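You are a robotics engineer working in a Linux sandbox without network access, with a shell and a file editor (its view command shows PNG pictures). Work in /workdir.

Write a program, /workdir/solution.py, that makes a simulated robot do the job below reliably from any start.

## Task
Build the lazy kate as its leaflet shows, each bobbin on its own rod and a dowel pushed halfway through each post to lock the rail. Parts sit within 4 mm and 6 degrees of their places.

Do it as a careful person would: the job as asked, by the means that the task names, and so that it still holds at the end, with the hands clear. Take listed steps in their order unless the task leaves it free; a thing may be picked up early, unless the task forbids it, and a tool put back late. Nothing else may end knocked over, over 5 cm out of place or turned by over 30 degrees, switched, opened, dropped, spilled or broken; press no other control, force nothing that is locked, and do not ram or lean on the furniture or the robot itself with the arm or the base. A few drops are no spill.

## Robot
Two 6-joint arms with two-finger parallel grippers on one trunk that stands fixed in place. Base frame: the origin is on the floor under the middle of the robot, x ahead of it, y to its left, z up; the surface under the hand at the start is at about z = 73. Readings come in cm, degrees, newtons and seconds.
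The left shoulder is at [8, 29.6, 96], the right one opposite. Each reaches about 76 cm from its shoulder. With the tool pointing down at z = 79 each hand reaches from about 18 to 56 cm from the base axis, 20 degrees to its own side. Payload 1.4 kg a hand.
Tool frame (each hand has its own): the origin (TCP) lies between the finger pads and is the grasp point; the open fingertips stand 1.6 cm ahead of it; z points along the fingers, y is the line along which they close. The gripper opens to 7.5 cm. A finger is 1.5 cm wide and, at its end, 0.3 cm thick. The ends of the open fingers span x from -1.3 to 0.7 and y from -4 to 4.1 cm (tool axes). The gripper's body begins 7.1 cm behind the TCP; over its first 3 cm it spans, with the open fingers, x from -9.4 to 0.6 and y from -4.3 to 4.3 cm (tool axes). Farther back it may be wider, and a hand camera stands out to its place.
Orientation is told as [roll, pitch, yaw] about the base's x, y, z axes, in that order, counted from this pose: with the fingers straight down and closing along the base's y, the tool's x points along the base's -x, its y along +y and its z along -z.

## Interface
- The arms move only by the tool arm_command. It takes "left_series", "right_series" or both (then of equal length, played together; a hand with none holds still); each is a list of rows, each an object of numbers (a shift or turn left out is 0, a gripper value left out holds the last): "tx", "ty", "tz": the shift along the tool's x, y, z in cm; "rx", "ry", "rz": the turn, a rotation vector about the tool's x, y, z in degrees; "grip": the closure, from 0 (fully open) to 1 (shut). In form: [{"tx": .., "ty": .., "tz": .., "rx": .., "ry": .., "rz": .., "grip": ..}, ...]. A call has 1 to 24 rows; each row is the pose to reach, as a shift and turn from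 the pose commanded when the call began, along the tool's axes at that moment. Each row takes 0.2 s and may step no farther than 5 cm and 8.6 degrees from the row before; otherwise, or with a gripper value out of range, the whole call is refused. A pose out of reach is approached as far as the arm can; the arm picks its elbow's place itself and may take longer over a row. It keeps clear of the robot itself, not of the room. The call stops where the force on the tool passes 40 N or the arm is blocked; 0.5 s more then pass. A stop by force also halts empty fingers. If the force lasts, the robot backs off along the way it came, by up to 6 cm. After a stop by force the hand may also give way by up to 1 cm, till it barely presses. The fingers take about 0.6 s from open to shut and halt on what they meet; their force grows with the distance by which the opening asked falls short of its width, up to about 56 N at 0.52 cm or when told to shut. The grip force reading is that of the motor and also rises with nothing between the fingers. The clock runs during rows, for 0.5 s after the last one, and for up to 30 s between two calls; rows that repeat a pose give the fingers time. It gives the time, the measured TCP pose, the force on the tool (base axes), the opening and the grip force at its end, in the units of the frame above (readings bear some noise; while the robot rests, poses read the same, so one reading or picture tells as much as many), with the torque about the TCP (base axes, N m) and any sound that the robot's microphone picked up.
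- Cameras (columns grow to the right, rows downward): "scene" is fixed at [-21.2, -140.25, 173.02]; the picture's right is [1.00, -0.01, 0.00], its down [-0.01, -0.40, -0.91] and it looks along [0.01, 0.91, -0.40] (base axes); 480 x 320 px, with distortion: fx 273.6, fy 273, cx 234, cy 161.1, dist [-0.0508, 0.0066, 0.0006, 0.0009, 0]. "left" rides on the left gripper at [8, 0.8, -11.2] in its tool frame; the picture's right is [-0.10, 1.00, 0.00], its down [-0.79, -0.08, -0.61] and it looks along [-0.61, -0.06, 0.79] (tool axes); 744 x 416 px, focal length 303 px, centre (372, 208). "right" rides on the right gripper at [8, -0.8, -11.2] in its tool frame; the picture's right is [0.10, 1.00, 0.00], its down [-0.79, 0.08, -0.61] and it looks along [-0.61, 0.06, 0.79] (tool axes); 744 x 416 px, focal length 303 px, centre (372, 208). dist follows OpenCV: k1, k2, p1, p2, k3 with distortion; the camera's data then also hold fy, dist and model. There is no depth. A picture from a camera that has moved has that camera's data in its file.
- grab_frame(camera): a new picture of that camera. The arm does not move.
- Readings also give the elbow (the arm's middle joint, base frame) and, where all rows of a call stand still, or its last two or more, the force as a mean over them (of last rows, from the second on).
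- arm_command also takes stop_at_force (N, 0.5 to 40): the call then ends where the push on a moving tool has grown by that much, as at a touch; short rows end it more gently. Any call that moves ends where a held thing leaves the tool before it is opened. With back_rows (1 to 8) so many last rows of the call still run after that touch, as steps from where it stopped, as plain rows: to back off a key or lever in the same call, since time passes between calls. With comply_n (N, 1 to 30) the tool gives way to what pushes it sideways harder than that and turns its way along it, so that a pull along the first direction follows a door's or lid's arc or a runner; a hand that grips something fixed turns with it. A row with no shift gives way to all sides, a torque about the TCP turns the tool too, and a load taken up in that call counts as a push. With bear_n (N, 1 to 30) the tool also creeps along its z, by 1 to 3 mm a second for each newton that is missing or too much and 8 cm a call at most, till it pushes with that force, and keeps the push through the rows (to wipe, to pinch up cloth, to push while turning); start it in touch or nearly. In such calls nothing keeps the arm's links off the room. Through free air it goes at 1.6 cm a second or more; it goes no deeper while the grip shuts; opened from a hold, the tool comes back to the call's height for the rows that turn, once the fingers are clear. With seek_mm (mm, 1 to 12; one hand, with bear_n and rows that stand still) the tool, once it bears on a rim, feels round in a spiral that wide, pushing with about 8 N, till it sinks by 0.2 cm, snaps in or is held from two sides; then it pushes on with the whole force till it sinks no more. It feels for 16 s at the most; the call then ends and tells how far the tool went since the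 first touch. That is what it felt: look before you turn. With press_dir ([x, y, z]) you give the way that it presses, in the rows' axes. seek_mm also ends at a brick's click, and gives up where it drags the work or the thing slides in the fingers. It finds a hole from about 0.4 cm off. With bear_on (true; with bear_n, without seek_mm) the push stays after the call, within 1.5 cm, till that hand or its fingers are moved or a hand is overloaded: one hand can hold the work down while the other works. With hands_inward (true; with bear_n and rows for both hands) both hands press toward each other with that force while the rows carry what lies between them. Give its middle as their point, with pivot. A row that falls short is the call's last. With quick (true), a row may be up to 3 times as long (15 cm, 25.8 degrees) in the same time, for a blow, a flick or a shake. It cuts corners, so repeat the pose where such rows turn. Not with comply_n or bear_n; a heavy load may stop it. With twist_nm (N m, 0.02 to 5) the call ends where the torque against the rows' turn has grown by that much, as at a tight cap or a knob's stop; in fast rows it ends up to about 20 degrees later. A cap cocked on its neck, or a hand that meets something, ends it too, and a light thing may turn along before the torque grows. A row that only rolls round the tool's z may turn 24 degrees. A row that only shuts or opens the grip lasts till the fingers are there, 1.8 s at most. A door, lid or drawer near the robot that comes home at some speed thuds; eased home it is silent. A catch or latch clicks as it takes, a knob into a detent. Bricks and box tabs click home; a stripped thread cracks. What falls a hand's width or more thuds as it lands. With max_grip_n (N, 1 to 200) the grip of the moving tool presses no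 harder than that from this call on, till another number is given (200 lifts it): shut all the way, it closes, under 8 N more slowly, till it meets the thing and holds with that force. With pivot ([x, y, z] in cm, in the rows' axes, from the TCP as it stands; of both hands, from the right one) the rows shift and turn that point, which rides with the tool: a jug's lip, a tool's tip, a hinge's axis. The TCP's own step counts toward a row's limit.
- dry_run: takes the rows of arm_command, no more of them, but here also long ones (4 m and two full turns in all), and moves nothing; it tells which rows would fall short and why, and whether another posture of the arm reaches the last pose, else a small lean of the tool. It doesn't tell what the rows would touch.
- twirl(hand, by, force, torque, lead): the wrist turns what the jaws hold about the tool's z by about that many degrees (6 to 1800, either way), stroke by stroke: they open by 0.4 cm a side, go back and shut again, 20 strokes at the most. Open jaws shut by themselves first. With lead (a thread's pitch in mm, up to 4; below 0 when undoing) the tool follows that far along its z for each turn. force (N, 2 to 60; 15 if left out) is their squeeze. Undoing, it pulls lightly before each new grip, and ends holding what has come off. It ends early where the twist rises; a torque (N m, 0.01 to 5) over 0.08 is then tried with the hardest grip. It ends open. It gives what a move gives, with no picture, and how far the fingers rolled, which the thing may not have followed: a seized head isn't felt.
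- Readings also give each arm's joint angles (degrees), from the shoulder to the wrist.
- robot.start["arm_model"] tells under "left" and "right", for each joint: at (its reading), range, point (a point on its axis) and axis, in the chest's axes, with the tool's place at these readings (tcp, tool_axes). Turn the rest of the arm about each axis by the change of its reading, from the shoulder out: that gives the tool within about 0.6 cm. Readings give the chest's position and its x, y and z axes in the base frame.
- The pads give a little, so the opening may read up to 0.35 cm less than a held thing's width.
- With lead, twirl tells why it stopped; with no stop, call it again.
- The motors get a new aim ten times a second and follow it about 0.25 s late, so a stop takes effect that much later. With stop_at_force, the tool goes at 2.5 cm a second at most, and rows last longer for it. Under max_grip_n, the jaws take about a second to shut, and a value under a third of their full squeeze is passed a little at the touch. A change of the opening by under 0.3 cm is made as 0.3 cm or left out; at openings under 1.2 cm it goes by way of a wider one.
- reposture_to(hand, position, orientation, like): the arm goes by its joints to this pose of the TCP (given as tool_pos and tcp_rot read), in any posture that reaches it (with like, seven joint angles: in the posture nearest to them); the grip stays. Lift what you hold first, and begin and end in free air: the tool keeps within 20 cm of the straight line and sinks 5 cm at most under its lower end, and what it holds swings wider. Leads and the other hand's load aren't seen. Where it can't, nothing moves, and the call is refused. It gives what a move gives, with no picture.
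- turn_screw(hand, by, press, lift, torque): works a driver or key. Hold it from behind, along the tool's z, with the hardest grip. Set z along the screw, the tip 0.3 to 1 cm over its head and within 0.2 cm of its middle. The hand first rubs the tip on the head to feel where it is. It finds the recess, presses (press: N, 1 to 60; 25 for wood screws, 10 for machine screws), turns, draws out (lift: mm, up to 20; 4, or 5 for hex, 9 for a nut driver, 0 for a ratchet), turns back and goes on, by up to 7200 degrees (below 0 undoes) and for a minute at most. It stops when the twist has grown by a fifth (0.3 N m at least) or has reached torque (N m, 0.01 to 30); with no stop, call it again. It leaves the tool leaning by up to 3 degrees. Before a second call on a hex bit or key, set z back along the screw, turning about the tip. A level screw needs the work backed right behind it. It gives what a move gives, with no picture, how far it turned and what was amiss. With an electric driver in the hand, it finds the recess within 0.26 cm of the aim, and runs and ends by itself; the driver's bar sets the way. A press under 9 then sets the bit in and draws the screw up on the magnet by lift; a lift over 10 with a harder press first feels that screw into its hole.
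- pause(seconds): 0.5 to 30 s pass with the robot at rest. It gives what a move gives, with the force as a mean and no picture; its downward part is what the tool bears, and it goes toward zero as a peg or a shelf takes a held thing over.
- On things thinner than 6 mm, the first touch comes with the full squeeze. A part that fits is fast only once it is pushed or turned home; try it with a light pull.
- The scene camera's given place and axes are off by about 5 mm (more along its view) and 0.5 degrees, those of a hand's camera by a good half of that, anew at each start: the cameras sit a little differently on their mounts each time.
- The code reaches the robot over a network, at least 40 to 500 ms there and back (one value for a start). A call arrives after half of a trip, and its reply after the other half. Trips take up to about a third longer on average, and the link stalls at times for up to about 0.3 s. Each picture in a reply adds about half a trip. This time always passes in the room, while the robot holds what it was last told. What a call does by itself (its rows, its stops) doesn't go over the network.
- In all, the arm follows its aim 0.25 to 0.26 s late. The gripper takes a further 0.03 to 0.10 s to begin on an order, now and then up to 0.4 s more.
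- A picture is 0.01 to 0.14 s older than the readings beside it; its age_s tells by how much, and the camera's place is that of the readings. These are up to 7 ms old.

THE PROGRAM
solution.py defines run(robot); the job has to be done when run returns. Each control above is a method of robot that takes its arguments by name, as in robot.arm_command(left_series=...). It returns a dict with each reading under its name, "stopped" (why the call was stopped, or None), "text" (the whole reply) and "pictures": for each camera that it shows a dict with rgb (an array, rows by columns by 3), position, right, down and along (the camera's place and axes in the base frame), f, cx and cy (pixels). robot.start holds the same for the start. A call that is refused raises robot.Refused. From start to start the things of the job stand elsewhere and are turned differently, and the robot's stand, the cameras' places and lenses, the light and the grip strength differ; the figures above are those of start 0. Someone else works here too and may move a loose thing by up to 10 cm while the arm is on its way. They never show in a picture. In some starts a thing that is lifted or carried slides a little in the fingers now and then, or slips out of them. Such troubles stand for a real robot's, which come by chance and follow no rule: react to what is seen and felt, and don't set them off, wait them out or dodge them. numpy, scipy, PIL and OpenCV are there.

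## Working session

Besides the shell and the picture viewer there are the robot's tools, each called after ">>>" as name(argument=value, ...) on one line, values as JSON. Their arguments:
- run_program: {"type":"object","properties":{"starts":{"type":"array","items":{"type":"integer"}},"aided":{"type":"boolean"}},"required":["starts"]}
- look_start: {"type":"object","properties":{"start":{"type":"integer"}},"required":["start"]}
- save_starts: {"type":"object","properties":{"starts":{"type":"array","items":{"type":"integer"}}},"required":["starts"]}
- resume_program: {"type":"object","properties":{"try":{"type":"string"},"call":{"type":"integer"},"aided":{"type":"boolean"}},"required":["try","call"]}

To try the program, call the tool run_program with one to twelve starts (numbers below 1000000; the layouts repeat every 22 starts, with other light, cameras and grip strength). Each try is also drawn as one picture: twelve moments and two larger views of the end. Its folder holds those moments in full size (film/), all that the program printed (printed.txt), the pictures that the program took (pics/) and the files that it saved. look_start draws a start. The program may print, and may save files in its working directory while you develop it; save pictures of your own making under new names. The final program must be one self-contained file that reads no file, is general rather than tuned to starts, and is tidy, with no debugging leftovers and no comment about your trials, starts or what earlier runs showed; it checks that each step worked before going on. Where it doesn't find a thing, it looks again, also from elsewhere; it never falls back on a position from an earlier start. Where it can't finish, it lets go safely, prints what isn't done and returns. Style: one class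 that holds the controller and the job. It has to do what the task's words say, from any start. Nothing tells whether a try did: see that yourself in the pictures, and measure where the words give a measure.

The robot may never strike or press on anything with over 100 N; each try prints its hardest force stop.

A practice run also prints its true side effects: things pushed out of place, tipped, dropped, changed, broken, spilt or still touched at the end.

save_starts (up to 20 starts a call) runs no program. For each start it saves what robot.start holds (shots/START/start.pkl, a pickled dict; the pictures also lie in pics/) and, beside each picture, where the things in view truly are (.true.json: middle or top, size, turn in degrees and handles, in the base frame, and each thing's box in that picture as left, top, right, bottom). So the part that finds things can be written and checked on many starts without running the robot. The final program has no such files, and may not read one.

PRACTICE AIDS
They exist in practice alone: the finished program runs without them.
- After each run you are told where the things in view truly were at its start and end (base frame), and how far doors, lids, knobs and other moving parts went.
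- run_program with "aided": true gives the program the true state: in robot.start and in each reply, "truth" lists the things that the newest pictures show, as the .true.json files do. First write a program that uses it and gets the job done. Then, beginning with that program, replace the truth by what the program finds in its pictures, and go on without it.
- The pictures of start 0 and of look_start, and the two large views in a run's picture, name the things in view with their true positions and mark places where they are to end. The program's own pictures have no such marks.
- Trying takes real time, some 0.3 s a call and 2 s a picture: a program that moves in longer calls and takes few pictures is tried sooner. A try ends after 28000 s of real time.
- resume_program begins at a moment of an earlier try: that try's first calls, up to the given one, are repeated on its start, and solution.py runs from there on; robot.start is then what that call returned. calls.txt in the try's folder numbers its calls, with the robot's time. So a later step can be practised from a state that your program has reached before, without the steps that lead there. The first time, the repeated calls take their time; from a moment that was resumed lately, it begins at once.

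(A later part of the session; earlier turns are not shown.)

```bash
cd /workdir && awk '/^\[379\]/{f=1} /STEP dowel/{f=0} f' runs/024_start7/notes.txt | grep -vE "held |anchor|steady" | cut -c1-250 | head -80; grep -E "^\[2(6[5-9]|7[01])\]" runs/024_start11/notes.txt | cut -c1-200
```

```text
[379] t=702.8 right n=2  tool=[  1.28 -34.77  12.91] F=[3.3, 0.4, -0.3] gap=7.33 
[380] sight red bobbin True 0.92 92 [-0.06  0.   -0.01 -0.08 -0.67  0.22] scan
[380] sight peg None 1.0 6 [ 0.07 -0.09 -0.01 -0.01 -0.02  0.  ] 
[381] t=705.1 right n=4  tool=[  3.44 -34.76  11.37] F=[-3.1, 2.1, 1.5] gap=7.33 
[382] sight red bobbin True 0.87 98 [-0.09  0.02 -0.08 -0.11  0.19 -0.  ] 
[382] sight peg None 1.0 5 [ 0.01 -0.06  0.   -0.17 -0.03 -0.  ] 
[383] t=707.9 right n=6 {'stop_at_force': 15} tool=[  5.86 -34.82   9.7 ] F=[-3.0, 0.0, 1.1] gap=7.33 
[383] miss [ 0.14  0.03 -0.15]
[384] t=709.8 right n=1 {'max_grip_n': 40} tool=[  5.85 -34.8    9.68] F=[-1.2, -0.2, 0.6] gap=5.34 
[385] t=711.8 right n=6  tool=[  5.66 -34.82  12.18] F=[1.8, 0.7, -3.6] gap=5.34 
[386] PLAN red bobbin right 4.3 grip [0.16 0.02 9.78] toolz [ 0.81 -0.02 -0.58] drop 1.0 stop None
[386] route left 0 0.0 2
[387] t=716.5 left n=14  tool=[-18.03  30.92  28.18] F=[-1.8, 0.1, -1.2] gap=6.08 
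[387] route right 60 50.6 3
[388] t=722.2 right n=24  tool=[ 0.81  7.98 28.49] F=[-3.7, -4.0, -2.1] gap=5.34 
[389] t=723.2 right n=1  tool=[ 0.85  8.12 28.29] F=[-3.9, -2.8, -2.1] gap=5.34 
[389] route left 0 0.0 2
[390] t=726.7 left n=13  tool=[-5.09 18.85 17.86] F=[-0.4, 0.2, 2.6] gap=6.08 
[392] sight rod True 0.82 79 [ 0.36 -0.2  -0.01  1.26  3.2   0.03] scan
[392] OFF height=15.78 aside=1.88 angle=0.69 rise=0.00 est [ 0.73  8.04 23.66] true [ 0.7  8.1 23.6] tilt 0 | host est [1.56 6.8  7.99] true [1.4 7.1 8. ] tilt 2 doubt [-0.24  0.44  0.  ]
[393] t=732.1 right n=9 {'stop_at_force': 15} tool=[ 2.08  6.9  26.77] F=[1.6, 1.0, 1.5] gap=5.34 
[395] OFF height=14.15 aside=0.40 angle=0.22 rise=0.00 est [ 1.96  6.69 22.04] true [ 2.   6.7 22. ] tilt 1 | host est [1.66 6.65 8.01] true [1.4 7.1 8. ] tilt 2 doubt [-0.24  0.44  0.  ]
[396] t=736.6 right n=9 {'stop_at_force': 15} tool=[ 2.29  6.56 25.8 ] F=[1.6, 2.1, -0.1] gap=5.34 
[398] OFF height=13.17 aside=0.38 angle=0.46 rise=0.00 est [ 2.1   6.38 21.06] true [ 2.1  6.5 21. ] tilt 2 | host est [1.73 6.51 8.02] true [1.4 7.1 8. ] tilt 2 doubt [-0.24  0.44  0.  ]
[398] ERR [ 0.36  0.22 -0.  ]
[399] t=741.4 right n=9 {'stop_at_force': 15} tool=[ 2.41  6.25 25.52] F=[3.1, 3.8, 0.0] gap=5.34 
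[401] OFF height=12.96 aside=0.21 angle=0.10 rise=0.00 est [ 2.31  6.03 20.85] true [ 2.4  6.  20.8] tilt 1 | host est [1.79 6.39 8.04] true [1.4 7.1 8. ] tilt 2 doubt [-0.24  0.44  0.  ]
[401] ERR [ 0.21  0.17 -0.  ]
[402] t=746.2 right n=9 {'stop_at_force': 15} tool=[ 2.61  6.02 25.86] F=[3.8, 3.7, 1.1] gap=5.34 
[404] OFF height=13.24 aside=0.07 angle=0.06 rise=0.00 est [ 2.47  5.82 21.13] true [ 2.5  5.9 21.1] tilt 1 | host est [1.84 6.34 8.05] true [1.4 7.1 8. ] tilt 2 doubt [-0.24  0.44  0.  ]
[404] ERR [ 0.1   0.08 -0.  ]
[405] t=750.9 right n=9 {'stop_at_force': 15} tool=[ 2.73  5.96 25.85] F=[1.1, 2.3, -0.2] gap=5.34 
[407] OFF height=13.28 aside=0.21 angle=0.24 rise=0.00 est [ 2.61  5.79 21.18] true [ 2.6  5.8 21.1] tilt 1 | host est [1.89 6.24 8.06] true [1.4 7.1 8. ] tilt 2 doubt [-0.24  0.43  0.  ]
[407] ERR [ 0.25  0.07 -0.  ]
[408] t=755.7 right n=9 {'stop_at_force': 15} tool=[ 2.81  5.71 25.73] F=[2.7, 1.4, -0.2] gap=5.34 
[410] OFF height=13.12 aside=0.06 angle=0.16 rise=0.00 est [ 2.64  5.49 21.02] true [ 2.6  5.5 21. ] tilt 1 | host est [1.93 6.16 8.07] true [1.4 7.1 8. ] tilt 2 doubt [-0.24  0.43  0.  ]
[410] ERR [ 0.11  0.09 -0.  ]
[411] t=761.3 right n=14 {'stop_at_force': 12} tool=[ 3.17  6.09 25.11] F=[2.6, 2.0, 5.9] gap=5.34 
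[413] sight rod True 0.86 59 [ 0.55  0.14 -0.   -1.43  4.8   0.01] scan
[413] OFF height=12.67 aside=1.54 angle=0.98 rise=0.00 est [ 3.13  5.98 20.54] true [ 3.1  6.  20.5] tilt 0 | host est [1.75 7.14 8.  ] true [1.6 7.4 8. ] tilt 5 doubt [-0.26  0.44  0.  ]
[414] t=766.1 right n=10 {'stop_at_force': 20} tool=[ 2.75  7.16 27.35] F=[-4.1, -3.8, -1.5] gap=5.34 
[414] TROUBLE the red bobbin does not go in
[414] route right 0 0.0 3
[415] t=770.6 right n=18  tool=[-18.5  -36.2   28.33] F=[-1.1, 0.2, -3.0] gap=5.34 
[417] sight rod True 0.72 123 [ 0.01 -0.   -0.01 -0.1   0.17  0.  ] scan
[417] SURVEY 2 [-0.02  0.04  0.  ] est [1.21 7.   7.99] true [1.2 7.  8. ] tilt 0
[417] route left 0 0.0 2
[418] t=777.7 left n=24  tool=[-6.31 10.43 17.9 ] F=[4.2, -0.7, -0.7] gap=6.08 
[419] t=779.9 left n=7  tool=[-5.7 10.2 17.5] F=[-2.5, 0.4, -1.0] gap=6.08 
[420] sight rod True 0.51 184 [ 0.02 -0.02 -0.01  0.08  0.22  0.  ] 
[420] SURVEY 3 [-0.01  0.02  0.  ] est [1.22 6.98 7.99] true [1.2 7.  8. ] tilt 0
[420] PLAN red bobbin right 4.1 grip [0.2  0.04 9.65] toolz [ 0.27  0.05 -0.96] drop 1.0 stop None
[420] route left 0 0.0 2
[421] t=785.5 left n=20  tool=[-18.37  30.84  28.61] F=[2.0, -0.3, 0.7] gap=6.08 
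[421] route right 0 0.0 3
[422] t=790.0 right n=18  tool=[ 1.2   6.81 27.7 ] F=[-3.6, -3.2, -3.0] gap=5.34 
[422] route left 0 0.0 2
[423] t=793.3 left n=12  tool=[-16.45  13.74  20.86] F=[1.8, -0.1, 1.2] gap=6.08 
[425] OFF height=15.13 aside=0.46 angle=1.64 rise=0.00 est [ 0.91  6.66 23.04] true [ 0.9  6.7 23. ] tilt 2 | host est [1.23 6.97 8.01] true [1.2 7.  8. ] tilt 0 doubt [-0.01  0.02  0.  ]
[426] t=797.7 right n=9 {'stop_at_force': 15} tool=[ 1.48  7.14 26.84] F=[2.8, 2.3, 0.0] gap=5.34 
[428] OFF height=14.21 aside=0.05 angle=0.67 rise=0.00 est [ 1.3   6.99 22.11] true [ 1.3  7.  22.1] tilt 1 | host est [1.23 6.97 8.  ] true [1.2 7.  8. ] tilt 0 doubt [-0.01  0.02  0.  ]
[429] t=802.2 right n=9 {'stop_at_force': 15} tool=[ 1.36  7.1  25.88] F=[0.5, 2.1, 0.3] gap=5.34 
[431] OFF height=13.36 aside=0.04 angle=0.46 rise=0.00 est [ 1.28  7.   21.26] true [ 1.3  7.  21.3] tilt 0 | host est [1.23 6.97 8.  ] true [1.2 7.  8. ] tilt 0 doubt [-0.01  0.02  0.  ]
[431] ERR [ 0.02  0.02 -0.  ]
[432] t=807.6 right n=14 {'stop_at_force': 12} tool=[ 1.43  7.11 24.34] F=[0.6, -0.1, 1.0] gap=5.34 
[434] sight rod True 0.7 66 [ 0.02 -0.02 -0.    0.06  0.2   0.  ] 
[434] OFF height=11.70 aside=0.03 angle=0.12 rise=0.00 est [ 1.27  7.   19.6 ] true [ 1.3  7.  19.6] tilt 0 | host est [1.22 6.98 8.  ] true [1.2 7.  8. ] tilt 0 doubt [-0.44  0.35  0.  ]
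[435] t=814.8 right n=19 {'stop_at_force': 12} tool=[ 1.43  7.18 13.56] F=[0.1, -1.2, 0.6] gap=5.34 
[437] sight rod True 0.82 22 [ 0.32  0.27 -0.01 -2.1   2.53 -0.  ] scan
[437] OFF height=0.93 aside=0.06 angle=0.55 rise=0.00 est [1.3  7.06 8.82] true [1.4 7.1 8.9] tilt 0 | host est [1.52 7.27 7.99] true [1.3 7.1 8. ] tilt 1 doubt [0.13 0.14 0.  ]
[438] t=818.0 right n=1 {'max_grip_n': 200} tool=[ 1.57  7.37 13.66] F=[1.1, 1.0, 0.1] gap=6.16 
[439] t=820.5 right n=8  tool=[-1.44  4.49 16.2 ] F=[2.9, 2.8, 0.3] gap=6.16 
[441] seated red bobbin [(0.87, 189, -0.07), (0.87, 191, -0.06), (0.87, 191, -0.07)]
[441] sight rod True 0.78 49 [-0.01 -0.07  0.    0.56 -0.11 -0.  ] scan
[441] CONFIRM red bobbin True height=-0.06 aside=0.06 angle=0.45 rise=0.00 est [1.15 6.96 7.84] true [1.2 7.  7.9] tilt 0 axial 0.01
[441] STEP rail ck_441.pkl t=820.5 cpu=84
[443] sight post True 0.78 58 [-0.01 -0.05  0.    0.1  -0.16  0.68] 
[443] sight post False 0.02 168 [-0.01  0.04  0.   -0.03  0.01  0.03] 
[443] sight post False 0.03 167 [ 0.22  0.46  0.   -2.73  1.2   0.06] scan
[443] SURVEY 2 [0.08 0.09 0.  ] est [  1.19 -12.85   8.8 ] true [  1.2 -12.8   8.8] tilt 0
[265] t=411.3 left n=23  tool=[-0.55 22.77 19.15] F=[-1.5, -0.3, -1.1] gap=2.6 STOP stopped in row 11 (left hand): the held thing left the tool; the commanded pose is now the measured one heard: thud 
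[265] TROUBLE the washer slipped from the left hand
[265] route left 0 0.0 2
[266] t=414.4 left n=12  tool=[-17.    15.91  27.23] F=[2.1, -0.1, 1.5] gap=0.0 
[267] anchor left 0.94 257 [ 0.02 -0.04  0.02 -0.    0.05  0.07]
[267] detect washer 0.26 47 -16.3 False [-11.29  37.93   1.02] [-0.07 -0.06 -0.  ]
[267] detect washer 0.42 38 -7.0 True [-0.83 29.61  0.26] [-0.15 -0.07  0.02]
[267] detect washer 0.39 38 -8.0 True [-0.81 29.61  0.26] [-0.14  0.    0.03]
[267] detect washer 1.0 38 13.3 True [ 1.34 -7.01  2.6 ] [ 0.83  0.97 -2.23]
[267] detect washer 1.0 39 14.1 True [ 1.19 -0.06  2.61] [ 0.68  0.74 -2.13]
[267] route left 0 0.0 2
[268] t=417.4 left n=9  tool=[-8.66 -0.1  13.55] F=[0.0, 0.0, 2.4] gap=0.0 
[269] anchor left 0.99 313 [-0.02 -0.02 -0.03 -0.   -0.05 -0.15]
[269] detect washer 1.0 51 19.0 True [ 1.31 -0.05  2.56] [-0.09  0.96  2.73]
[269] detect washer 0.18 38 -16.3 False [ 8.12 23.96  0.45] [ 0.15  0.33 -0.02]
[270] anchor left 0.99 313 [-0.01  0.   -0.02 -0.   -0.05 -0.02]
[271] anchor right 0.95 63 [ 0.   -0.01 -0.   -0.01  0.02 -0.03]
[271] sight rod True 0.64 170 [ 0.09  0.    0.    0.08 -0.02 -0.  ] 
[271] SURVEY 2 [-0.02 -0.01  0.  ] est [1.29 7.   8.  ] true [1.3 7.  8. ] tilt 0
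[271] PLAN washer right 4.8 grip [-1.19 -0.32  1.11] toolz [ 0.78  0.22 -0.59] drop None stop [[  0.   0.   1.]
[271] route left 0 0.0 2
```

```bash
cd /workdir && wc -l src/*.py && cat src/e_parts.py
```

```text
    71 src/a_geom.py
    94 src/b_model.py
   329 src/c_vision.py
   286 src/d_arm.py
   132 src/e_errors.py
   320 src/e_parts.py
   185 src/f_ctrl.py
   246 src/g_see.py
   190 src/h_grasp.py
   240 src/i_job.py
  2093 total
# ---------------------------------------------------------------- the loose parts

def corners_of(solid):
    """Points whose hull is a solid."""
    angles = np.radians(np.arange(0, 360, 22.5))
    ring = np.column_stack([np.cos(angles), np.sin(angles)]) if solid.kind == 'cylinder' else [(1, 1), (1, -1), (-1, -1), (-1, 1)]
    return carry(solid.frame, np.array([(x, y, z) for x, y in ring for z in (-1, 1)]) * solid.half)


def grips_at(spots, depths, tilts, sides):
    """Grips as (tool pose in the part's frame, width, merit).

    spots: (y, z, merit); depths: (how far the spot lies ahead of the TCP, merit);
    tilts of the tool from the part's z: (degrees, merit); sides: (heading, width).
    """
    return [(pose((0, y, z), tool_axes(tilt, heading)) @ pose((0, 0, -ahead)), width, bonus + firmness + liking)
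            for y, z, bonus in spots for ahead, firmness in depths for tilt, liking in tilts for heading, width in sides]


def grip_table(grips, margin=0.2, slack=5.0):
    """Grips as arrays, with the room in cm and in degrees of a joint that they must leave."""
    poses, widths, merits = map(np.array, zip(*grips))
    return SimpleNamespace(poses=poses, widths=widths, merits=merits, margin=margin, slack=slack)


def loosened(grips, leeway):
    """The same grips, asking for less room."""
    return SimpleNamespace(**{**vars(grips), 'margin': grips.margin - leeway, 'slack': grips.slack * (1 - leeway)})


def traits(solids, grips, ups, depth, turns=24, flips=False, force=200, lift=3.0, hover=2.5, drops=(0.0,), lean=1.0,
           through=False):
    """What sets one kind of part apart.

    ups: which of its axes may point up when it lies loose; depth: how far it slides from its host's mouth to its seat;
    turns, flips: it looks the same after so many turns about its z, and end for end; force: the grip it is held with;
    lift: what clears its stand; hover: how far before the mouth it is brought, in case it has sunk in the fingers;
    drops: how far short of its seat the hand may let go; lean: its play when seated;
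    through: it has no stop and does not fall home, but stays where it is pushed.
    """
    size = np.ptp(np.vstack([corners_of(solid) for solid in solids]), axis=0)
    length = size[2]
    twins = [pose(axes=turn((0, 0, 360 * k / turns))) for k in range(turns)]
    twins += [twin @ pose((0, 0, length), FLIP) for twin in twins if flips]
    grips = [grip for grip in grips if clearance(place_balls(grip[0], HAND_BALLS), [body('', solids)]) > 0.4]
    return dict(solids=solids, colour=max(solids, key=lambda solid: solid.half.prod()).colour, length=length,
                span=size.max(), middle=length / 2 * Z, twins=np.array(twins), round=turns > 2, ups=ups, depth=depth,
                force=force, lift=lift, hover=hover, drops=drops, lean=lean, through=through, grips=grip_table(grips))


UPRIGHT = [(30, 0), (40, 0), (50, 0), (60, -0.3), (70, -0.8), (80, -1.5)]
KINDS = {
    'post': traits(POST, grips_at([(0, 9, 0), (0, 10.5, 0), (0, 12, -0.3)], [(0, 0), (0.8, -1)], UPRIGHT,
                                  [(0, 2.8), (90, 2.4)]), [X, Y], 1.8, turns=2, hover=4.0, lean=0.25),
    'rod': traits(ROD, grips_at([(0, 7, 0.3), (0, 8.5, 0), (0, 10, -0.3)], [(0, 0), (1.4, -2)], UPRIGHT, [(0, 0.8)]),
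                  [X], 1.9, flips=True, lift=4.2, hover=5.5, lean=2.0),
    'washer': traits(WASHER, grips_at([(0, 0.25, 0)], [(1.0, 0), (1.5, -1.5)],
                                      [(0, -1), (15, 0), (25, 0), (35, 0), (45, 0), (55, -1)], [(0, 4.1)]),
                     [Z], 13.1, flips=True, force=20, drops=(3, 4, 5, 6, 7, 8.5)),
    'rail': traits(RAIL, grips_at([(y, 0.6, -abs(y) / 4) for y in (-7, -3.5, 0, 3.5, 7)], [(1.0, 0), (1.3, -0.5), (1.55, -1.5)],
                                  [(tilt, 0) for tilt in (0, 15, 30, 45)], [(90, 3.0)]),
                   [Z, *unit(np.array([Z + 0.27 * X, Z - 0.27 * X]))], 3.4, turns=2, flips=True),
    'dowel': traits(DOWEL, grips_at([(0, 3.6, 0), (0, 4.6, -0.5), (0, 5.6, -0.5)], [(0.9, 0), (1.4, -1.5)],
                                    [(-tilt, 0) for tilt in (45, 55, 65, 75, 90)], [(0, 0.7)]),
                    [X], 3.9, flips=True, drops=(0.0, 2.0, 2.3), lean=2.5, through=True),
    'guide': traits(GUIDE, grips_at([(0, 4.5, 0), (0, 5.5, 0)], [(0, 0), (1.2, -1.5)], [(15, 0)] + UPRIGHT,
                                    [(0, 1.8), (90, 1.4)]), [X, Y], 1.5, turns=2, hover=3.5),
    'peg': traits(PEG, grips_at([(0, 3.7, 0)], [(0.3, 0), (0.9, -1)], [(0, 0), (15, 0)] + UPRIGHT + [(100, -2), (120, -2),
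                                                                                                  (150, -2)], [(0, 2.2)]),
                  [Z, X, -Z], 1.6),
    **{f'{colour} bobbin': traits(bobbin_shape(colour),
                                  grips_at([(0, 9.75, 0)], [(0, 0), (0.9, -1.5)], [(tilt, 0) for tilt in range(25, 86, 10)],
                                           [(0, 5.5)])
                                  + grips_at([(0, 5, -2)], [(0, 0), (0.6, -0.5)], [(tilt, 0) for tilt in (90, 105, 120, 135)], [(0, 4.8)]),
                                  [Z, X], 12.6, flips=True, force=40, hover=3.0, drops=(0.1, 0.5, 1.0, 2.0))
       for colour in ('red', 'yellow', 'blue')},
}
IN_STAND = spread_of((0.15, 0.15, 0.03), (0.7, 0.7, 2))
IN_FENCE = spread_of((0.1, 0.1, 0.01), (0.05, 0.05, 0.4))
LYING = spread_of((1, 1, 0.2), (2, 2, 10))
SHIFTED = spread_of((0.5, 0.5, 0.1), (1, 1, 3))


def make_part(name, stand, seat, hosts, loose=False):
    """A part with the pose that it should start in, the one that it must end in, and what it is joined to there.

    frame and doubt tell where it was last seen; rest and spread where it can be, given what it rests on.
    A loose part has no sure place and has to be found first. failures lists the grips that did not work,
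    and alarms counts how often it seemed to be gone when a hand came near.
    """
    return SimpleNamespace(name=name, frame=stand, rest=stand, spread=IN_STAND, doubt=IN_STAND, seat=seat, hosts=hosts,
                           loose=loose, found=not loose, seated=False, failures=[], alarms=0, **KINDS[name])


def list_steps(base):
    """The leaflet's steps, each as its parts in the order in which they are easiest to reach."""
    def row(y, z):
        return pose((ROW_X, y, z))

    rod_places = (-ROD_Y, 0, ROD_Y)
    posts = [make_part('post', pose((*stand, 0.2)), row(y, 0.6), [base]) for stand, y in zip(POST_STANDS, (-POST_Y, POST_Y))]
    rods = [make_part('rod', pose((*stand, 0)), row(y, 0.5), [base]) for stand, y in zip(ROD_STANDS, rod_places)]
    washers = [make_part('washer', pose((*stand, 0.8)), row(y, BASE_TOP), [rod])
               for stand, y, rod in zip(WASHER_STANDS, rod_places, rods)]
    bobbins = [make_part(f'{colour} bobbin', pose((5, -30, 0)), row(rod_places[k], 2.9), [rods[k]], loose=True)
               for colour, k in (('yellow', 1), ('blue', 0), ('red', 2))]
    rail = make_part('rail', pose((*RAIL_STAND, 0.8)), row(0, 13.6), posts, loose=True)
    dowels = [make_part('dowel', pose((x + 3.2, y, 1.53), turn((0, -90, 0))),
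                        post.seat @ pose((3.2, 0, CROSS_HOLE), turn((0, -90, 0))), [post])
              for (x, y), post in zip(DOWEL_STANDS, posts)]
    peg = make_part('peg', pose((*PEG_STAND, 0)), pose((*PEG_HOLE, 0.8)), [base], loose=True)
    guide = make_part('guide', pose((*GUIDE_STAND, 0.2)), pose((*GUIDE_HOLE, 0.9)), [base])
    return [posts, rods, washers, bobbins, [rail], dowels, [peg, guide]]


def meeting_points(part, height):
    """Where a part's foot, that far short of its seat, meets each of its hosts if they stand as drawn."""
    places = np.array([host.seat[:3, 3] for host in part.hosts])
    return carry(part.seat, height * Z) + places - places.mean(0)


def mouth_doubt(part):
    """How unsure it is where a part's hosts stand, as a vector across its way in."""
    doubts = []
    for host, mouth in zip(part.hosts, meeting_points(part, part.depth)):
        lever = mouth - carry(host.frame, host.middle)
        slopes = part.seat[:3, :2].T @ np.hstack([np.eye(3), np.radians(cross(np.eye(3), lever)).T])
        squares, ways = np.linalg.eigh(slopes @ host.doubt @ slopes.T)
        doubts.append(part.seat[:3, :2] @ ways[:, 1] * np.sqrt(squares[1]))
    return max(doubts, key=np.linalg.norm)


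def aim_for(part, height):
    """The pose of a part that far short of its seat, shifted and turned along with its hosts."""
    drawn = meeting_points(part, height)
    actual = np.array([carry(host.frame @ inverse(host.seat), point) for host, point in zip(part.hosts, drawn)])
    skew = np.degrees(cross(unit(drawn[-1] - drawn[0]), unit(actual[-1] - actual[0])))
    return pose(actual.mean(0), turn(skew * Z) @ part.seat[:3, :3])


def misfit(part):
    """How far a part is short of its seat, how far beside its way there, and by what angle it is askew.

    A part that bridges two hosts is farther short at its higher end, by rise.
    """
    height = carry(inverse(aim_for(part, 0)) @ part.frame, part.middle)[2] - part.middle[2]
    relative = inverse(aim_for(part, np.clip(height, 0, part.depth))) @ part.frame
    offset, axes = carry(relative, part.middle) - part.middle, (relative @ part.twins)[:, :3, :3]
    cosine = axes[:, 2, 2] if part.round else (np.trace(axes, axis1=1, axis2=2) - 1) / 2
    return SimpleNamespace(height=np.clip(height, 0, part.depth) + offset[2], aside=np.hypot(*offset[:2]),
                           angle=np.degrees(np.arccos(np.clip(cosine.max(), -1, 1))),
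                           rise=abs(relative[2, 1]) * np.ptp(meeting_points(part, 0)[:, 1]) / 2)


def is_entered(part):
    off = misfit(part)
    return -3 < off.height < part.depth - 0.45 and off.aside < 1.2 and off.angle < 15


def is_caught(part):
    """Whether a part has entered at each of its hosts."""
    off = misfit(part)
    return is_entered(part) and off.height + off.rise < part.depth - 0.45


def is_home(part):
    off = misfit(part)
    return (-0.27 if part.through else -0.5) < off.height < 0.27 and off.aside < 0.3 + 0.03 * part.length and off.angle < 5.5


def nearest_twin(part, frame, target):
    """The number of the twin that turns a pose of a part most nearly into another."""
    return np.argmax(np.trace((inverse(target) @ frame @ part.twins)[:, :3, :3], axis1=1, axis2=2))


def host_lean(part):
    return max(angle_between(host.frame[:3, 2], Z) for host in part.hosts)


def settle(part):
    """From now on a part is taken to rest on its seat, with the lean that its fit allows."""
    frame = part.frame @ part.twins[nearest_twin(part, part.frame, part.seat)]
    part.frame, part.rest = shifted(frame, (0, 0, carry(part.seat - frame, part.middle)[2])), part.seat
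    part.spread = wobble(part.seat[:3, :3] @ (part.middle - Z), (0.1, 0.1, 0.01), (part.lean, part.lean, 1.0))
    part.seated = True


def pinched(tool, frame, grip):
    """The pose of a part, meant to be held by a grip, once the closing fingers have centred it."""
    hold = inverse(tool) @ frame
    off = twist_between(inverse(grip), hold, np.zeros(3))
    return tool @ twisted(inverse(grip), off * (1, 0, 1, 0, 1, 0), np.zeros(3))


def verdict(part, fit):
    """Whether a fit shows a part to be there; None where too little of it is in view. Steel mirrors what is near it."""
    if fit.count < 16:
        return None
    return bool(fit.share > (0.35 if part.colour == 'steel' else 0.52))


def is_clear(part, fit):
    """Whether a fit leaves no doubt."""
    return verdict(part, fit) and fit.share > (0.45 if part.colour == 'steel' else 0.7)


def evidence(part, fit):
    """The edges that a fit found, less what counts against it for those that it missed."""
    return fit.count * (fit.share - (0.2 if part.colour == 'steel' else 0.5))


def support_of(fit):
    return fit.count * (fit.share - 0.3)


def novelty(shun):
    """A merit of lines of sight: steep, and along none of some others."""
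    return lambda rays: -sum(3 * np.exp(-(np.linalg.norm(rays - ray, axis=1) / 0.3) ** 2) for ray in shun) - 2 * rays[:, 2]


def crossing(way, other):
    """A merit of lines of sight: square to another one, when both are seen along a way."""
    return lambda rays: 5 * np.linalg.norm(cross(unit(cross(rays, way)), unit(cross(other, way))), axis=1)


def extremes(part):
    """Points at a part's middle and near its ends."""
    solid = max(part.solids, key=lambda solid: solid.half.prod())
    reach = np.array([0, solid.half[1], part.length / 2]) - 0.2
    return carry(part.frame, part.middle + np.array([(0, 0, 0), (0, 1, 1), (0, -1, 1), (0, 1, -1), (0, -1, -1)]) * reach)


def shows(view, points, scene):
    """Which points a view shows from near enough, with nothing before them."""
    eye = view.frame[:3, 3]
    (pixels, depth), distance = project(view, points), np.linalg.norm(points - eye, axis=1)
    return in_sight(view, pixels, 6) & (depth > 0) & (distance < 52) & (cast(scene, eye, unit(points - eye))[0] > distance - 1)


def resting_poses(part, up, step):
    """The poses of a part that lies with one of its axes up on a level surface at z = 0, its middle over the origin."""
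    corners = np.vstack([corners_of(solid) for solid in part.solids]) - part.middle
    axes = Rotation.align_vectors([Z], [up])[0].as_matrix()
    span = 1 if part.round and abs(up[2]) == 1 else 180 if up[2] or part.twins[-1, 2, 2] < 0 else 360
    return [pose((0, 0, -(corners @ up).min()), turn((0, 0, yaw)) @ axes) @ pose(-part.middle) for yaw in range(0, span, step)]


def level_under(place, bodies):
    """The height of the surface under a place."""
    return 30 - cast(bodies, np.array([place[0], place[1], 30.0]), -Z[None])[0][0]


def colour_gains(view, scene, colour):
    """For every second pixel, from -1 to 1: does it look more like a colour than like what the scene has there?

    Also tells which of these pixels lie before the leaflet, whose drawings have the same colours.
    """
    tones, hidden = view.tone[::2, ::2], view.hidden[::2, ::2]
    pixels = 2 * np.indices(hidden.shape)[::-1].reshape(2, -1).T
    expected = cast(scene, view.frame[:3, 3], rays_of(view, pixels))[1].reshape(tones.shape)
    on_mat, on_paper, in_room, alike = (np.all(expected == TONES[name], -1) for name in ('mat', 'paper', 'room', colour))
    plain = ~hidden & ~on_paper & ~in_room
    if plain.sum() < 500:
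        return np.zeros(hidden.shape, np.float32), on_paper
    light = np.median((tones - expected)[plain & on_mat if (plain & on_mat).sum() > 500 else plain], 0)
    shades = [tone(np.minimum(np.multiply(COLOURS[colour], shade * np.exp(2 * light[0])), 255)) + light * (0, 1, 1)
              for shade in (0.75, 1.0, 1.3, 1.65)]
    unlike_scene, unlike_room, *unlike_shades = (np.linalg.norm((tones - other) * (0.8, 1, 1), axis=-1)
                                                 for other in [expected + light, TONES['room'] + light] + shades)
    unlike_rest = np.minimum(unlike_scene, np.where(on_mat, 0.55, np.minimum(unlike_room, 0.55)))
    gains = np.clip((unlike_rest - np.min(unlike_shades, 0) - 0.03) / 0.2, -1, 1)
    border = cv2.morphologyEx(expected, cv2.MORPH_GRADIENT, np.ones((3, 3))).max(-1) > 0
    return np.where(~hidden & ~in_room & ~alike & ~border, gains, 0).astype(np.float32), on_paper


def match_silhouette(view, part, frame, gains, reach):
    """Slides a part's silhouette over the gains. Gives the best sum and the pixel where its middle then lies."""
    eye = carry(inverse(frame), view.frame[:3, 3])
    solids = sorted((solid for solid in part.solids if solid.colour != 'hole'),
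                    key=lambda solid: -np.linalg.norm(solid.frame[:3, 3] - eye))
    hulls = [np.clip(project(view, carry(frame, corners_of(solid)))[0] / 2, -150, 500) for solid in solids]
    low, high = np.floor(np.vstack(hulls).min(0)).astype(int), np.ceil(np.vstack(hulls).max(0)).astype(int)
    mask = np.zeros((high - low + 1)[::-1], np.float32)
    for solid, hull in zip(solids, hulls):
        cv2.fillConvexPoly(mask, cv2.convexHull(((hull - low) * 8).astype(np.int32)), float(solid.colour == part.colour),
                           shift=3)
    window = cv2.warpAffine(gains, np.column_stack([np.eye(2), reach - low]), tuple((high - low + 1 + 2 * reach).tolist()))
    sums = cv2.matchTemplate(window, mask, cv2.TM_CCORR)
    sums *= 1 - 0.05 * (((np.indices(sums.shape) - reach) / reach) ** 2).sum(0)
    _, best, _, shift = cv2.minMaxLoc(sums)
    return best, project(view, carry(frame, part.middle))[0] + 2 * (np.array(shift) - reach)


def guess_poses(view, part, gains, on_paper, ground):
    """Resting poses of a part that would explain the patches of its colour in a view, the likeliest first."""
    eye = view.frame[:3, 3]

    def laid(resting, pixel):
        ray, middle, level = rays_of(view, pixel), carry(resting, part.middle), 0.0
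        for _ in range(2):
            place = eye + ray * (level + middle[2] - eye[2]) / min(ray[2], -0.15)
            level = np.clip(level_under(place, ground), -0.9, BASE_TOP)
        return shifted(resting, (place[0], place[1], level))

    _, _, boxes, centres = cv2.connectedComponentsWithStats(((gains > 0.3) & ~on_paper).astype(np.uint8))
    guesses = []
    for box, centre in sorted(zip(boxes[1:], 2 * centres[1:]), key=lambda blob: -blob[0][4])[:6]:
        slope = -rays_of(view, centre)[2]
        size = part.span * view.focal * slope / eye[2] / 2
        if box[4] < 12 or slope < 0.3 or not 0.1 * size < box[2:4].max() < 3 * size:
            continue
        for up in part.ups:
            rated = [(*match_silhouette(view, part, laid(resting, centre), gains, 6 + int(size / 2)), resting)
                     for resting in resting_poses(part, up, 10)]
            for _, pixel, resting in sorted(rated, key=lambda entry: -entry[0])[:2]:
                score, pixel = match_silhouette(view, part, laid(resting, pixel), gains, 5)
                guesses.append((score, laid(resting, pixel)))
    return [frame for score, frame in sorted(guesses, key=lambda guess: -guess[0]) if score > 8]
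```

```bash
cd /workdir && cat src/g_see.py
```

```text
    # ------------------------------------------------------------ looking

    def snap(self, arm):
        """A picture from a hand's camera, with the fingers and the other arm masked."""
        view = make_view(self.robot.grab_frame(camera=arm.side)['pictures'][arm.side])
        follow(arm, view.frame @ inverse(arm.read_camera))
        view.arm, view.frame = arm, arm.tool @ arm.camera
        hide_fingers(view, arm.tool, arm.gap)
        other = self.other(arm)
        hide_balls(view, arm_balls(other, other.joints, other.gap))
        return view

    def look(self, arm):
        """Takes a picture and corrects the arm's errors by the base and the stands in it."""
        view = self.snap(arm)
        self.anchor(arm, view)
        return view

    def anchor(self, arm, view):
        guess = view.frame = arm.tool @ arm.camera
        slopes = error_slopes(arm, guess[:3, 3])
        prior = 3 * slopes @ arm.spread @ slopes.T + spread_of(0.1, 0.3)
        search = np.clip(8 * np.sqrt(prior[3:, 3:].trace()), 8, 45)
        fit = fit_camera(view, [self.board, self.base], self.scene, prior, search)
        anchored = fit.share > 0.6 and fit.share * fit.count > 30
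        twist = twist_between(guess, view.frame, guess[:3, 3])
        self.note('anchor', arm.side, round(fit.share, 2), fit.count, twist)
        if anchored:
            absorb(arm, slopes, twist, prior, fit.spread)
        else:
            view.frame = guess
        return anchored

    def vantage(self, arm, points, distances, merit, skip=(), blockers=None, avoid=None):
        """A free tool pose from which the camera shows some points well, and if it can the base too, with its score.

        merit rates the lines of sight; things in skip are seen through; blockers are balls that hide the points,
        and avoid those that the arm keeps away from; both are the other arm if left out.
        """
        points = np.atleast_2d(points).astype(float)
        target = points.mean(0)
        axes = np.array([tool_axes(tilt, heading) for tilt in (-10, 5, 20, 35, 50, 65) for heading in range(-120, 121, 15)])
        spots = np.array([carry(arm.camera, unit(np.array([side, -0.3, 1])) * distance)
                          for side in (-0.45, 0, 0.45) for distance in distances])
        tools = np.tile(np.eye(4), (len(axes) * len(spots), 1, 1))
        tools[:, :3, :3] = axes.repeat(len(spots), 0)
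        tools[:, :3, 3] = target - (spots @ axes.transpose(0, 2, 1)).reshape(-1, 3)
        tools = np.concatenate([arm.tool[None], tools])
        joints = joints_for(arm, tools)
        slack = joint_room(arm.linkage, joints)
        tools, joints, slack = tools[slack > 6], joints[slack > 6], slack[slack > 6]
        cameras = tools @ arm.camera
        eyes = cameras[:, :3, 3]

        def framed(places):
            local = (places - eyes[:, None]) @ cameras[:, :3, :3]
            across, down = np.abs(local[..., 0]) / local[..., 2], local[..., 1] / local[..., 2]
            between = across < (arm.gap / 2 - 0.9) / 14
            return (local[..., 2] > 0) & (across < 1.1) & (down > -0.63) & ((down < -0.17) | between & (down < 0.25))

        seen = framed(points)
        blockers = own_balls(self.other(arm)) if blockers is None else blockers
        avoid = blockers if avoid is None else avoid
        for k, point in enumerate(points):
            rays, lengths = unit(eyes - point), np.linalg.norm(eyes - point, axis=1)
            along = np.clip(rays @ (blockers[:, :3] - point).T, 0, lengths[:, None])
            beside = np.linalg.norm(blockers[:, :3] - point, axis=1) ** 2 + along * (along - 2 * rays @ (blockers[:, :3] - point).T)
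            seen[:, k] &= np.all(beside > (blockers[:, 3] + 0.3) ** 2, axis=1)
            seen[:, k] &= cast(without(self.scene, skip), point, rays)[0] > lengths
        corners = np.array([(x, y, BASE_TOP) for x in (-5.6, 5.6) for y in (-15.5, -5, 5, 15.5)])
        score = (10 * seen.mean(1) + 3 * np.sqrt(framed(corners).mean(1)) + np.minimum(slack, 15) / 15
                 - np.linalg.norm(eyes - target, axis=1) / 8 - np.linalg.norm((joints - arm.joints) * JOINT_LEVERS, axis=1) / 60)
        score += merit(unit(target - eyes)) - np.linalg.norm(carry(arm.foot, arm.linkage.foot) - target) / 15
        for batch in np.array_split(np.argsort(-score), len(score) // 40 + 1):
            balls = arm_balls(arm, joints[batch], arm.gap)
            good = (self.room_for(arm, joints[batch], arm.gap) > 2.5) & (ball_clearance(balls, avoid) > 5.5)
            good &= seen[batch].any(1) & (lowest(balls) > LOOSE_HEIGHT + 1)
            if good.any():
                best = batch[np.argmax(good)]
                return SimpleNamespace(arm=arm, tool=tools[best], score=score[best])
        return None

    def view_of(self, points, distances, merit, skip=()):
        """A view of some points by the free hand that can show them best. None if neither can."""
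        places = [self.vantage(arm, points, distances, merit, skip) for arm in self.arms if not arm.part]
        best = max(filter(None, places), key=lambda place: place.score, default=None)
        if best is None:
            return None
        self.travel(best.arm, best.tool)
        return self.look(best.arm)

    def find_kit(self):
        """Finds where each camera sits on its hand and where the kit lies."""
        for arm in self.arms:
            self.set_gap(arm, FULL_GAP)
        for arm, side in zip(self.arms, (1, -1)):
            self.travel(arm, pose((-17, 24 * side, 27), tool_axes(5, -25 * side)))
        for arm, side in zip(self.arms, (1, -1)):
            for x, y, z, tilt, heading in ((-17, 24, 27, 5, -25), (-20, 20, 31, 12, -10), (-14, 28, 30, 0, -45)):
                self.travel(arm, pose((x, y * side, z), tool_axes(tilt, heading * side)))
                if self.find_base(arm):
                    break
            else:
                raise RuntimeError(f'the {arm.side} camera did not find the base')
        self.unknown = []

    def find_base(self, arm):
        view = self.snap(arm)
        mount = fit_mount([view, make_view(self.robot.start['pictures'][arm.side])], [arm.gap] * 2, arm.read_camera)
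        arm.camera = arm.camera if mount is None else mount
        self.note('mount', arm.side, mount is not None, twist_between(arm.read_camera, arm.camera, arm.camera[:3, 3]))
        guess = view.frame = arm.tool @ arm.camera
        hide_fingers(view, arm.tool, arm.gap)
        best = (0.5, None)
        for shift in sorted(((x, y, 0) for x in range(-12, 13, 4) for y in range(-24, 25, 4)), key=np.linalg.norm):
            view.frame = shifted(guess, shift)
            fit = fit_camera(view, [self.board, self.base], self.scene, spread_of(3, 3), 25)
            best = max(best, (fit.share * (fit.count > 150), view.frame), key=lambda pair: pair[0])
            if best[0] > 0.68:
                break
        self.note('kit', best[0], shift)
        if best[1] is None:
            return False
        shift = BASE_TOP * Z - carry(guess @ inverse(best[1]), BASE_TOP * Z)
        for each in self.arms if arm is self.left else [arm]:
            each.foot = shifted(each.foot, shift * (1, 1, 0))
            locate(each)
        return self.anchor(arm, view)

    def fit_resting(self, part, views, frame, rest, spread):
        slopes = error_slopes(views[0].arm, carry(frame, part.middle))
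        prior = spread + 0.3 * slopes @ views[0].arm.spread @ slopes.T + spread_of(0.005, 0.02)
        return fit_body(views, part, self.scene, frame, rest, prior)

    def sight(self, part, views, spread=None, least=0.0):
        """Corrects the pose of a part that no hand holds. Tells whether it is there, or None if the views can't tell.

        With a spread, it is first looked for that far around. least is a share of its outline that must be found.
        """
        frame = None if spread is None else scan_body(views, part, self.scene, carry(part.frame, part.middle), spread)
        fit = self.fit_resting(part, views, part.frame if frame is None else frame, part.rest,
                               part.spread if spread is None else part.spread + 0.25 * spread)
        there = verdict(part, fit) and bool(fit.share > least)
        self.note('sight', part.name, there, round(fit.share, 2), fit.count, twist_between(part.rest, fit.frame, carry(part.rest, part.middle)), 'scan' if frame is not None else '')
        if there:
            part.frame, part.doubt = fit.frame, fit.spread
        return there

    def sight_held(self, arm, view):
        """Corrects the pose of the part in a hand by that hand's own view or by the other's."""
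        part = arm.part
        guess, centre = part.frame, carry(part.frame, part.middle)
        slopes = error_slopes(arm, centre, float(view.arm is not arm), 1.0)
        prior = 2 * slopes @ arm.spread @ slopes.T + spread_of(0.03, 0.1)
        fit = fit_body([view], part, self.scene, guess, guess, prior)
        there = verdict(part, fit)
        self.note('held', 'own' if view.arm is arm else 'witness', part.name, there, round(fit.share, 2), fit.count, twist_between(guess, fit.frame, centre))
        if there:
            absorb(arm, slopes, twist_between(guess, fit.frame, centre), prior, fit.spread)
        return there

    def track_held(self, arm, views, jolt=1.0):
        """Finds how the part lies in the fingers now. It may have sunk or swung in them; jolt tells how much it was shaken."""
        part, to_kit, across = arm.part, np.kron(np.eye(2), arm.tool[:3, :3]), arm.tool[:3, 1]
        arm.spread[HOLD, HOLD] += jolt ** 2 * hold_spread(0.12, 1.5)
        last, down = part.frame, across * across[2] - Z

        def fitted(frame):
            slopes = error_slopes(arm, carry(frame, part.middle), 0.0, 1.0)
            return fit_body(views, part, self.scene, frame, frame, slopes @ arm.spread @ slopes.T + spread_of(0.06, 0.3))

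        def worth(fit):
            twist = twist_between(last, fit.frame, arm.tool[:3, 3])
            pinched_at = place_balls(arm.tool, np.array([(0, 0, 0, 0.9), (0, 0, 1, 0.6)]))
            if not verdict(part, fit) or clearance(pinched_at, [body('', part.solids, fit.frame)]) > 0 or twist[2] > 1:
                return -np.inf
            return evidence(part, fit) - np.linalg.norm(twist[3:]) / 6 - np.linalg.norm(twist[:3] - down * max(twist[:3] @ down, 0)) * 4

        kept = best = fitted(last)
        for spreads, sinkings in ((((0.6, 6), (1.0, 20), (2.0, 12), (0.6, 40)), np.arange(0.4, 3.3, 0.4)), (((0.5, 5),), (-0.3, 0.3))):
            starts = [scan_body(views, part, self.scene, arm.tool[:3, 3], to_kit @ hold_spread(*spread) @ to_kit.T) for spread in spreads]
            starts += [shifted(part.frame, down * sinking) for sinking in sinkings]
            best = max([best] + [fitted(start) for start in starts if start is not None], key=worth)
            if worth(best) < evidence(part, kept) + 3 + 0.025 * kept.count:
                break
            part.frame = best.frame
        slid = part.frame is not last
        if slid:
            self.note('SLID', twist_between(arm.hold, inverse(arm.tool) @ best.frame, np.zeros(3)), round(evidence(part, kept)), round(worth(best)))
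            set_hold(arm, best.frame, 0.3, 3)
        for view in views:
            self.sight_held(arm, view)
        return slid

    def detect(self, part, view):
        """Looks for a part where it last was and anywhere else in a view. Tells whether it was seen whole and well."""
        if is_entered(part) and verdict(part, self.sight_seated(part, [view])):
            return True
        best, part.found, well = 0.0, False, False
        gains, on_paper = colour_gains(view, self.scene, part.colour)
        for guess in [part.rest] + guess_poses(view, part, gains, on_paper, [self.board, self.base, self.table])[:7]:
            fit = self.fit_resting(part, [view], guess, guess, LYING)
            if not is_clear(part, fit):
                trial = SimpleNamespace(**{**vars(part), 'frame': guess})
                start = scan_body([view], trial, self.scene, carry(guess, part.middle), LYING)
                fit = fit if start is None else max(fit, self.fit_resting(part, [view], start, guess, LYING), key=support_of)
            twist = twist_between(guess, fit.frame, carry(guess, part.middle))
            score = fit.count * (fit.share - (0.3 if part.colour == 'steel' else 0.6)) - 1.5 * np.linalg.norm(twist[3:5])
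            coloured = part.colour == 'steel' or match_silhouette(view, part, fit.frame, gains, 1)[0] > 8
            self.note('detect', part.name, round(fit.share, 2), fit.count, round(score, 1), coloured, carry(fit.frame, part.middle), twist[3:])
            if verdict(part, fit) and coloured and score > best:
                best, part.frame, part.spread, part.found, part.loose = score, fit.frame, LYING, True, True
                part.rest = twisted(guess, twist * (1, 1, 0, 0, 0, 1), carry(guess, part.middle))
                well = fit.share > 0.8 and fit.count > 45
        return well and shows(view, extremes(part), without(self.scene, [part])).all()

    def look_closer(self, part):
        """Views a part that was only glimpsed from nearer by, until it is seen well or proves not to be there."""
        shun = []
        while part.found and len(shun) < 2:
            view = self.view_of(extremes(part), (21, 28, 37), novelty(shun), [part])
            if view is None or self.detect(part, view):
                return
            shun.append(unit(carry(part.frame, part.middle) - view.frame[:3, 3]))

    def search(self):
        """Looks over the table, from ever new places, until each missing part is found and has been seen whole."""
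        spots = np.array([(x, y, 1.5) for x in range(-18, 23, 4) for y in range(-60, 47, 4)])
        spots[:, 2] += BASE_TOP * np.all(np.abs(spots[:, :2]) < BASE[0].half[:2] + 1, axis=1)
        looks, eyes = np.zeros(len(spots)), []
        while self.missing:
            if len(eyes) > 24:
                raise RuntimeError(f'the {self.missing[0].name} was not found')
            last = carry(self.missing[0].frame, self.missing[0].middle)
            cost = np.linalg.norm((spots - last)[:, :2], axis=1) + 35 * looks
            first = spots[np.argmin(cost)]
            near = (np.linalg.norm(spots - first, axis=1) < 16) & (cost < cost.min() + 20)
            view = self.view_of(spots[near], (30, 37, 44), novelty([unit(first - eye) for eye in eyes[-5:]]))
            looks += 0.4 * near
            eyes.append(first + 30 * Z if view is None else view.frame[:3, 3])
            if view is None:
                continue
            looks += 0.8 * shows(view, spots, self.scene)
            for part in [part for part in self.missing if not self.detect(part, view)]:
                self.look_closer(part)
```

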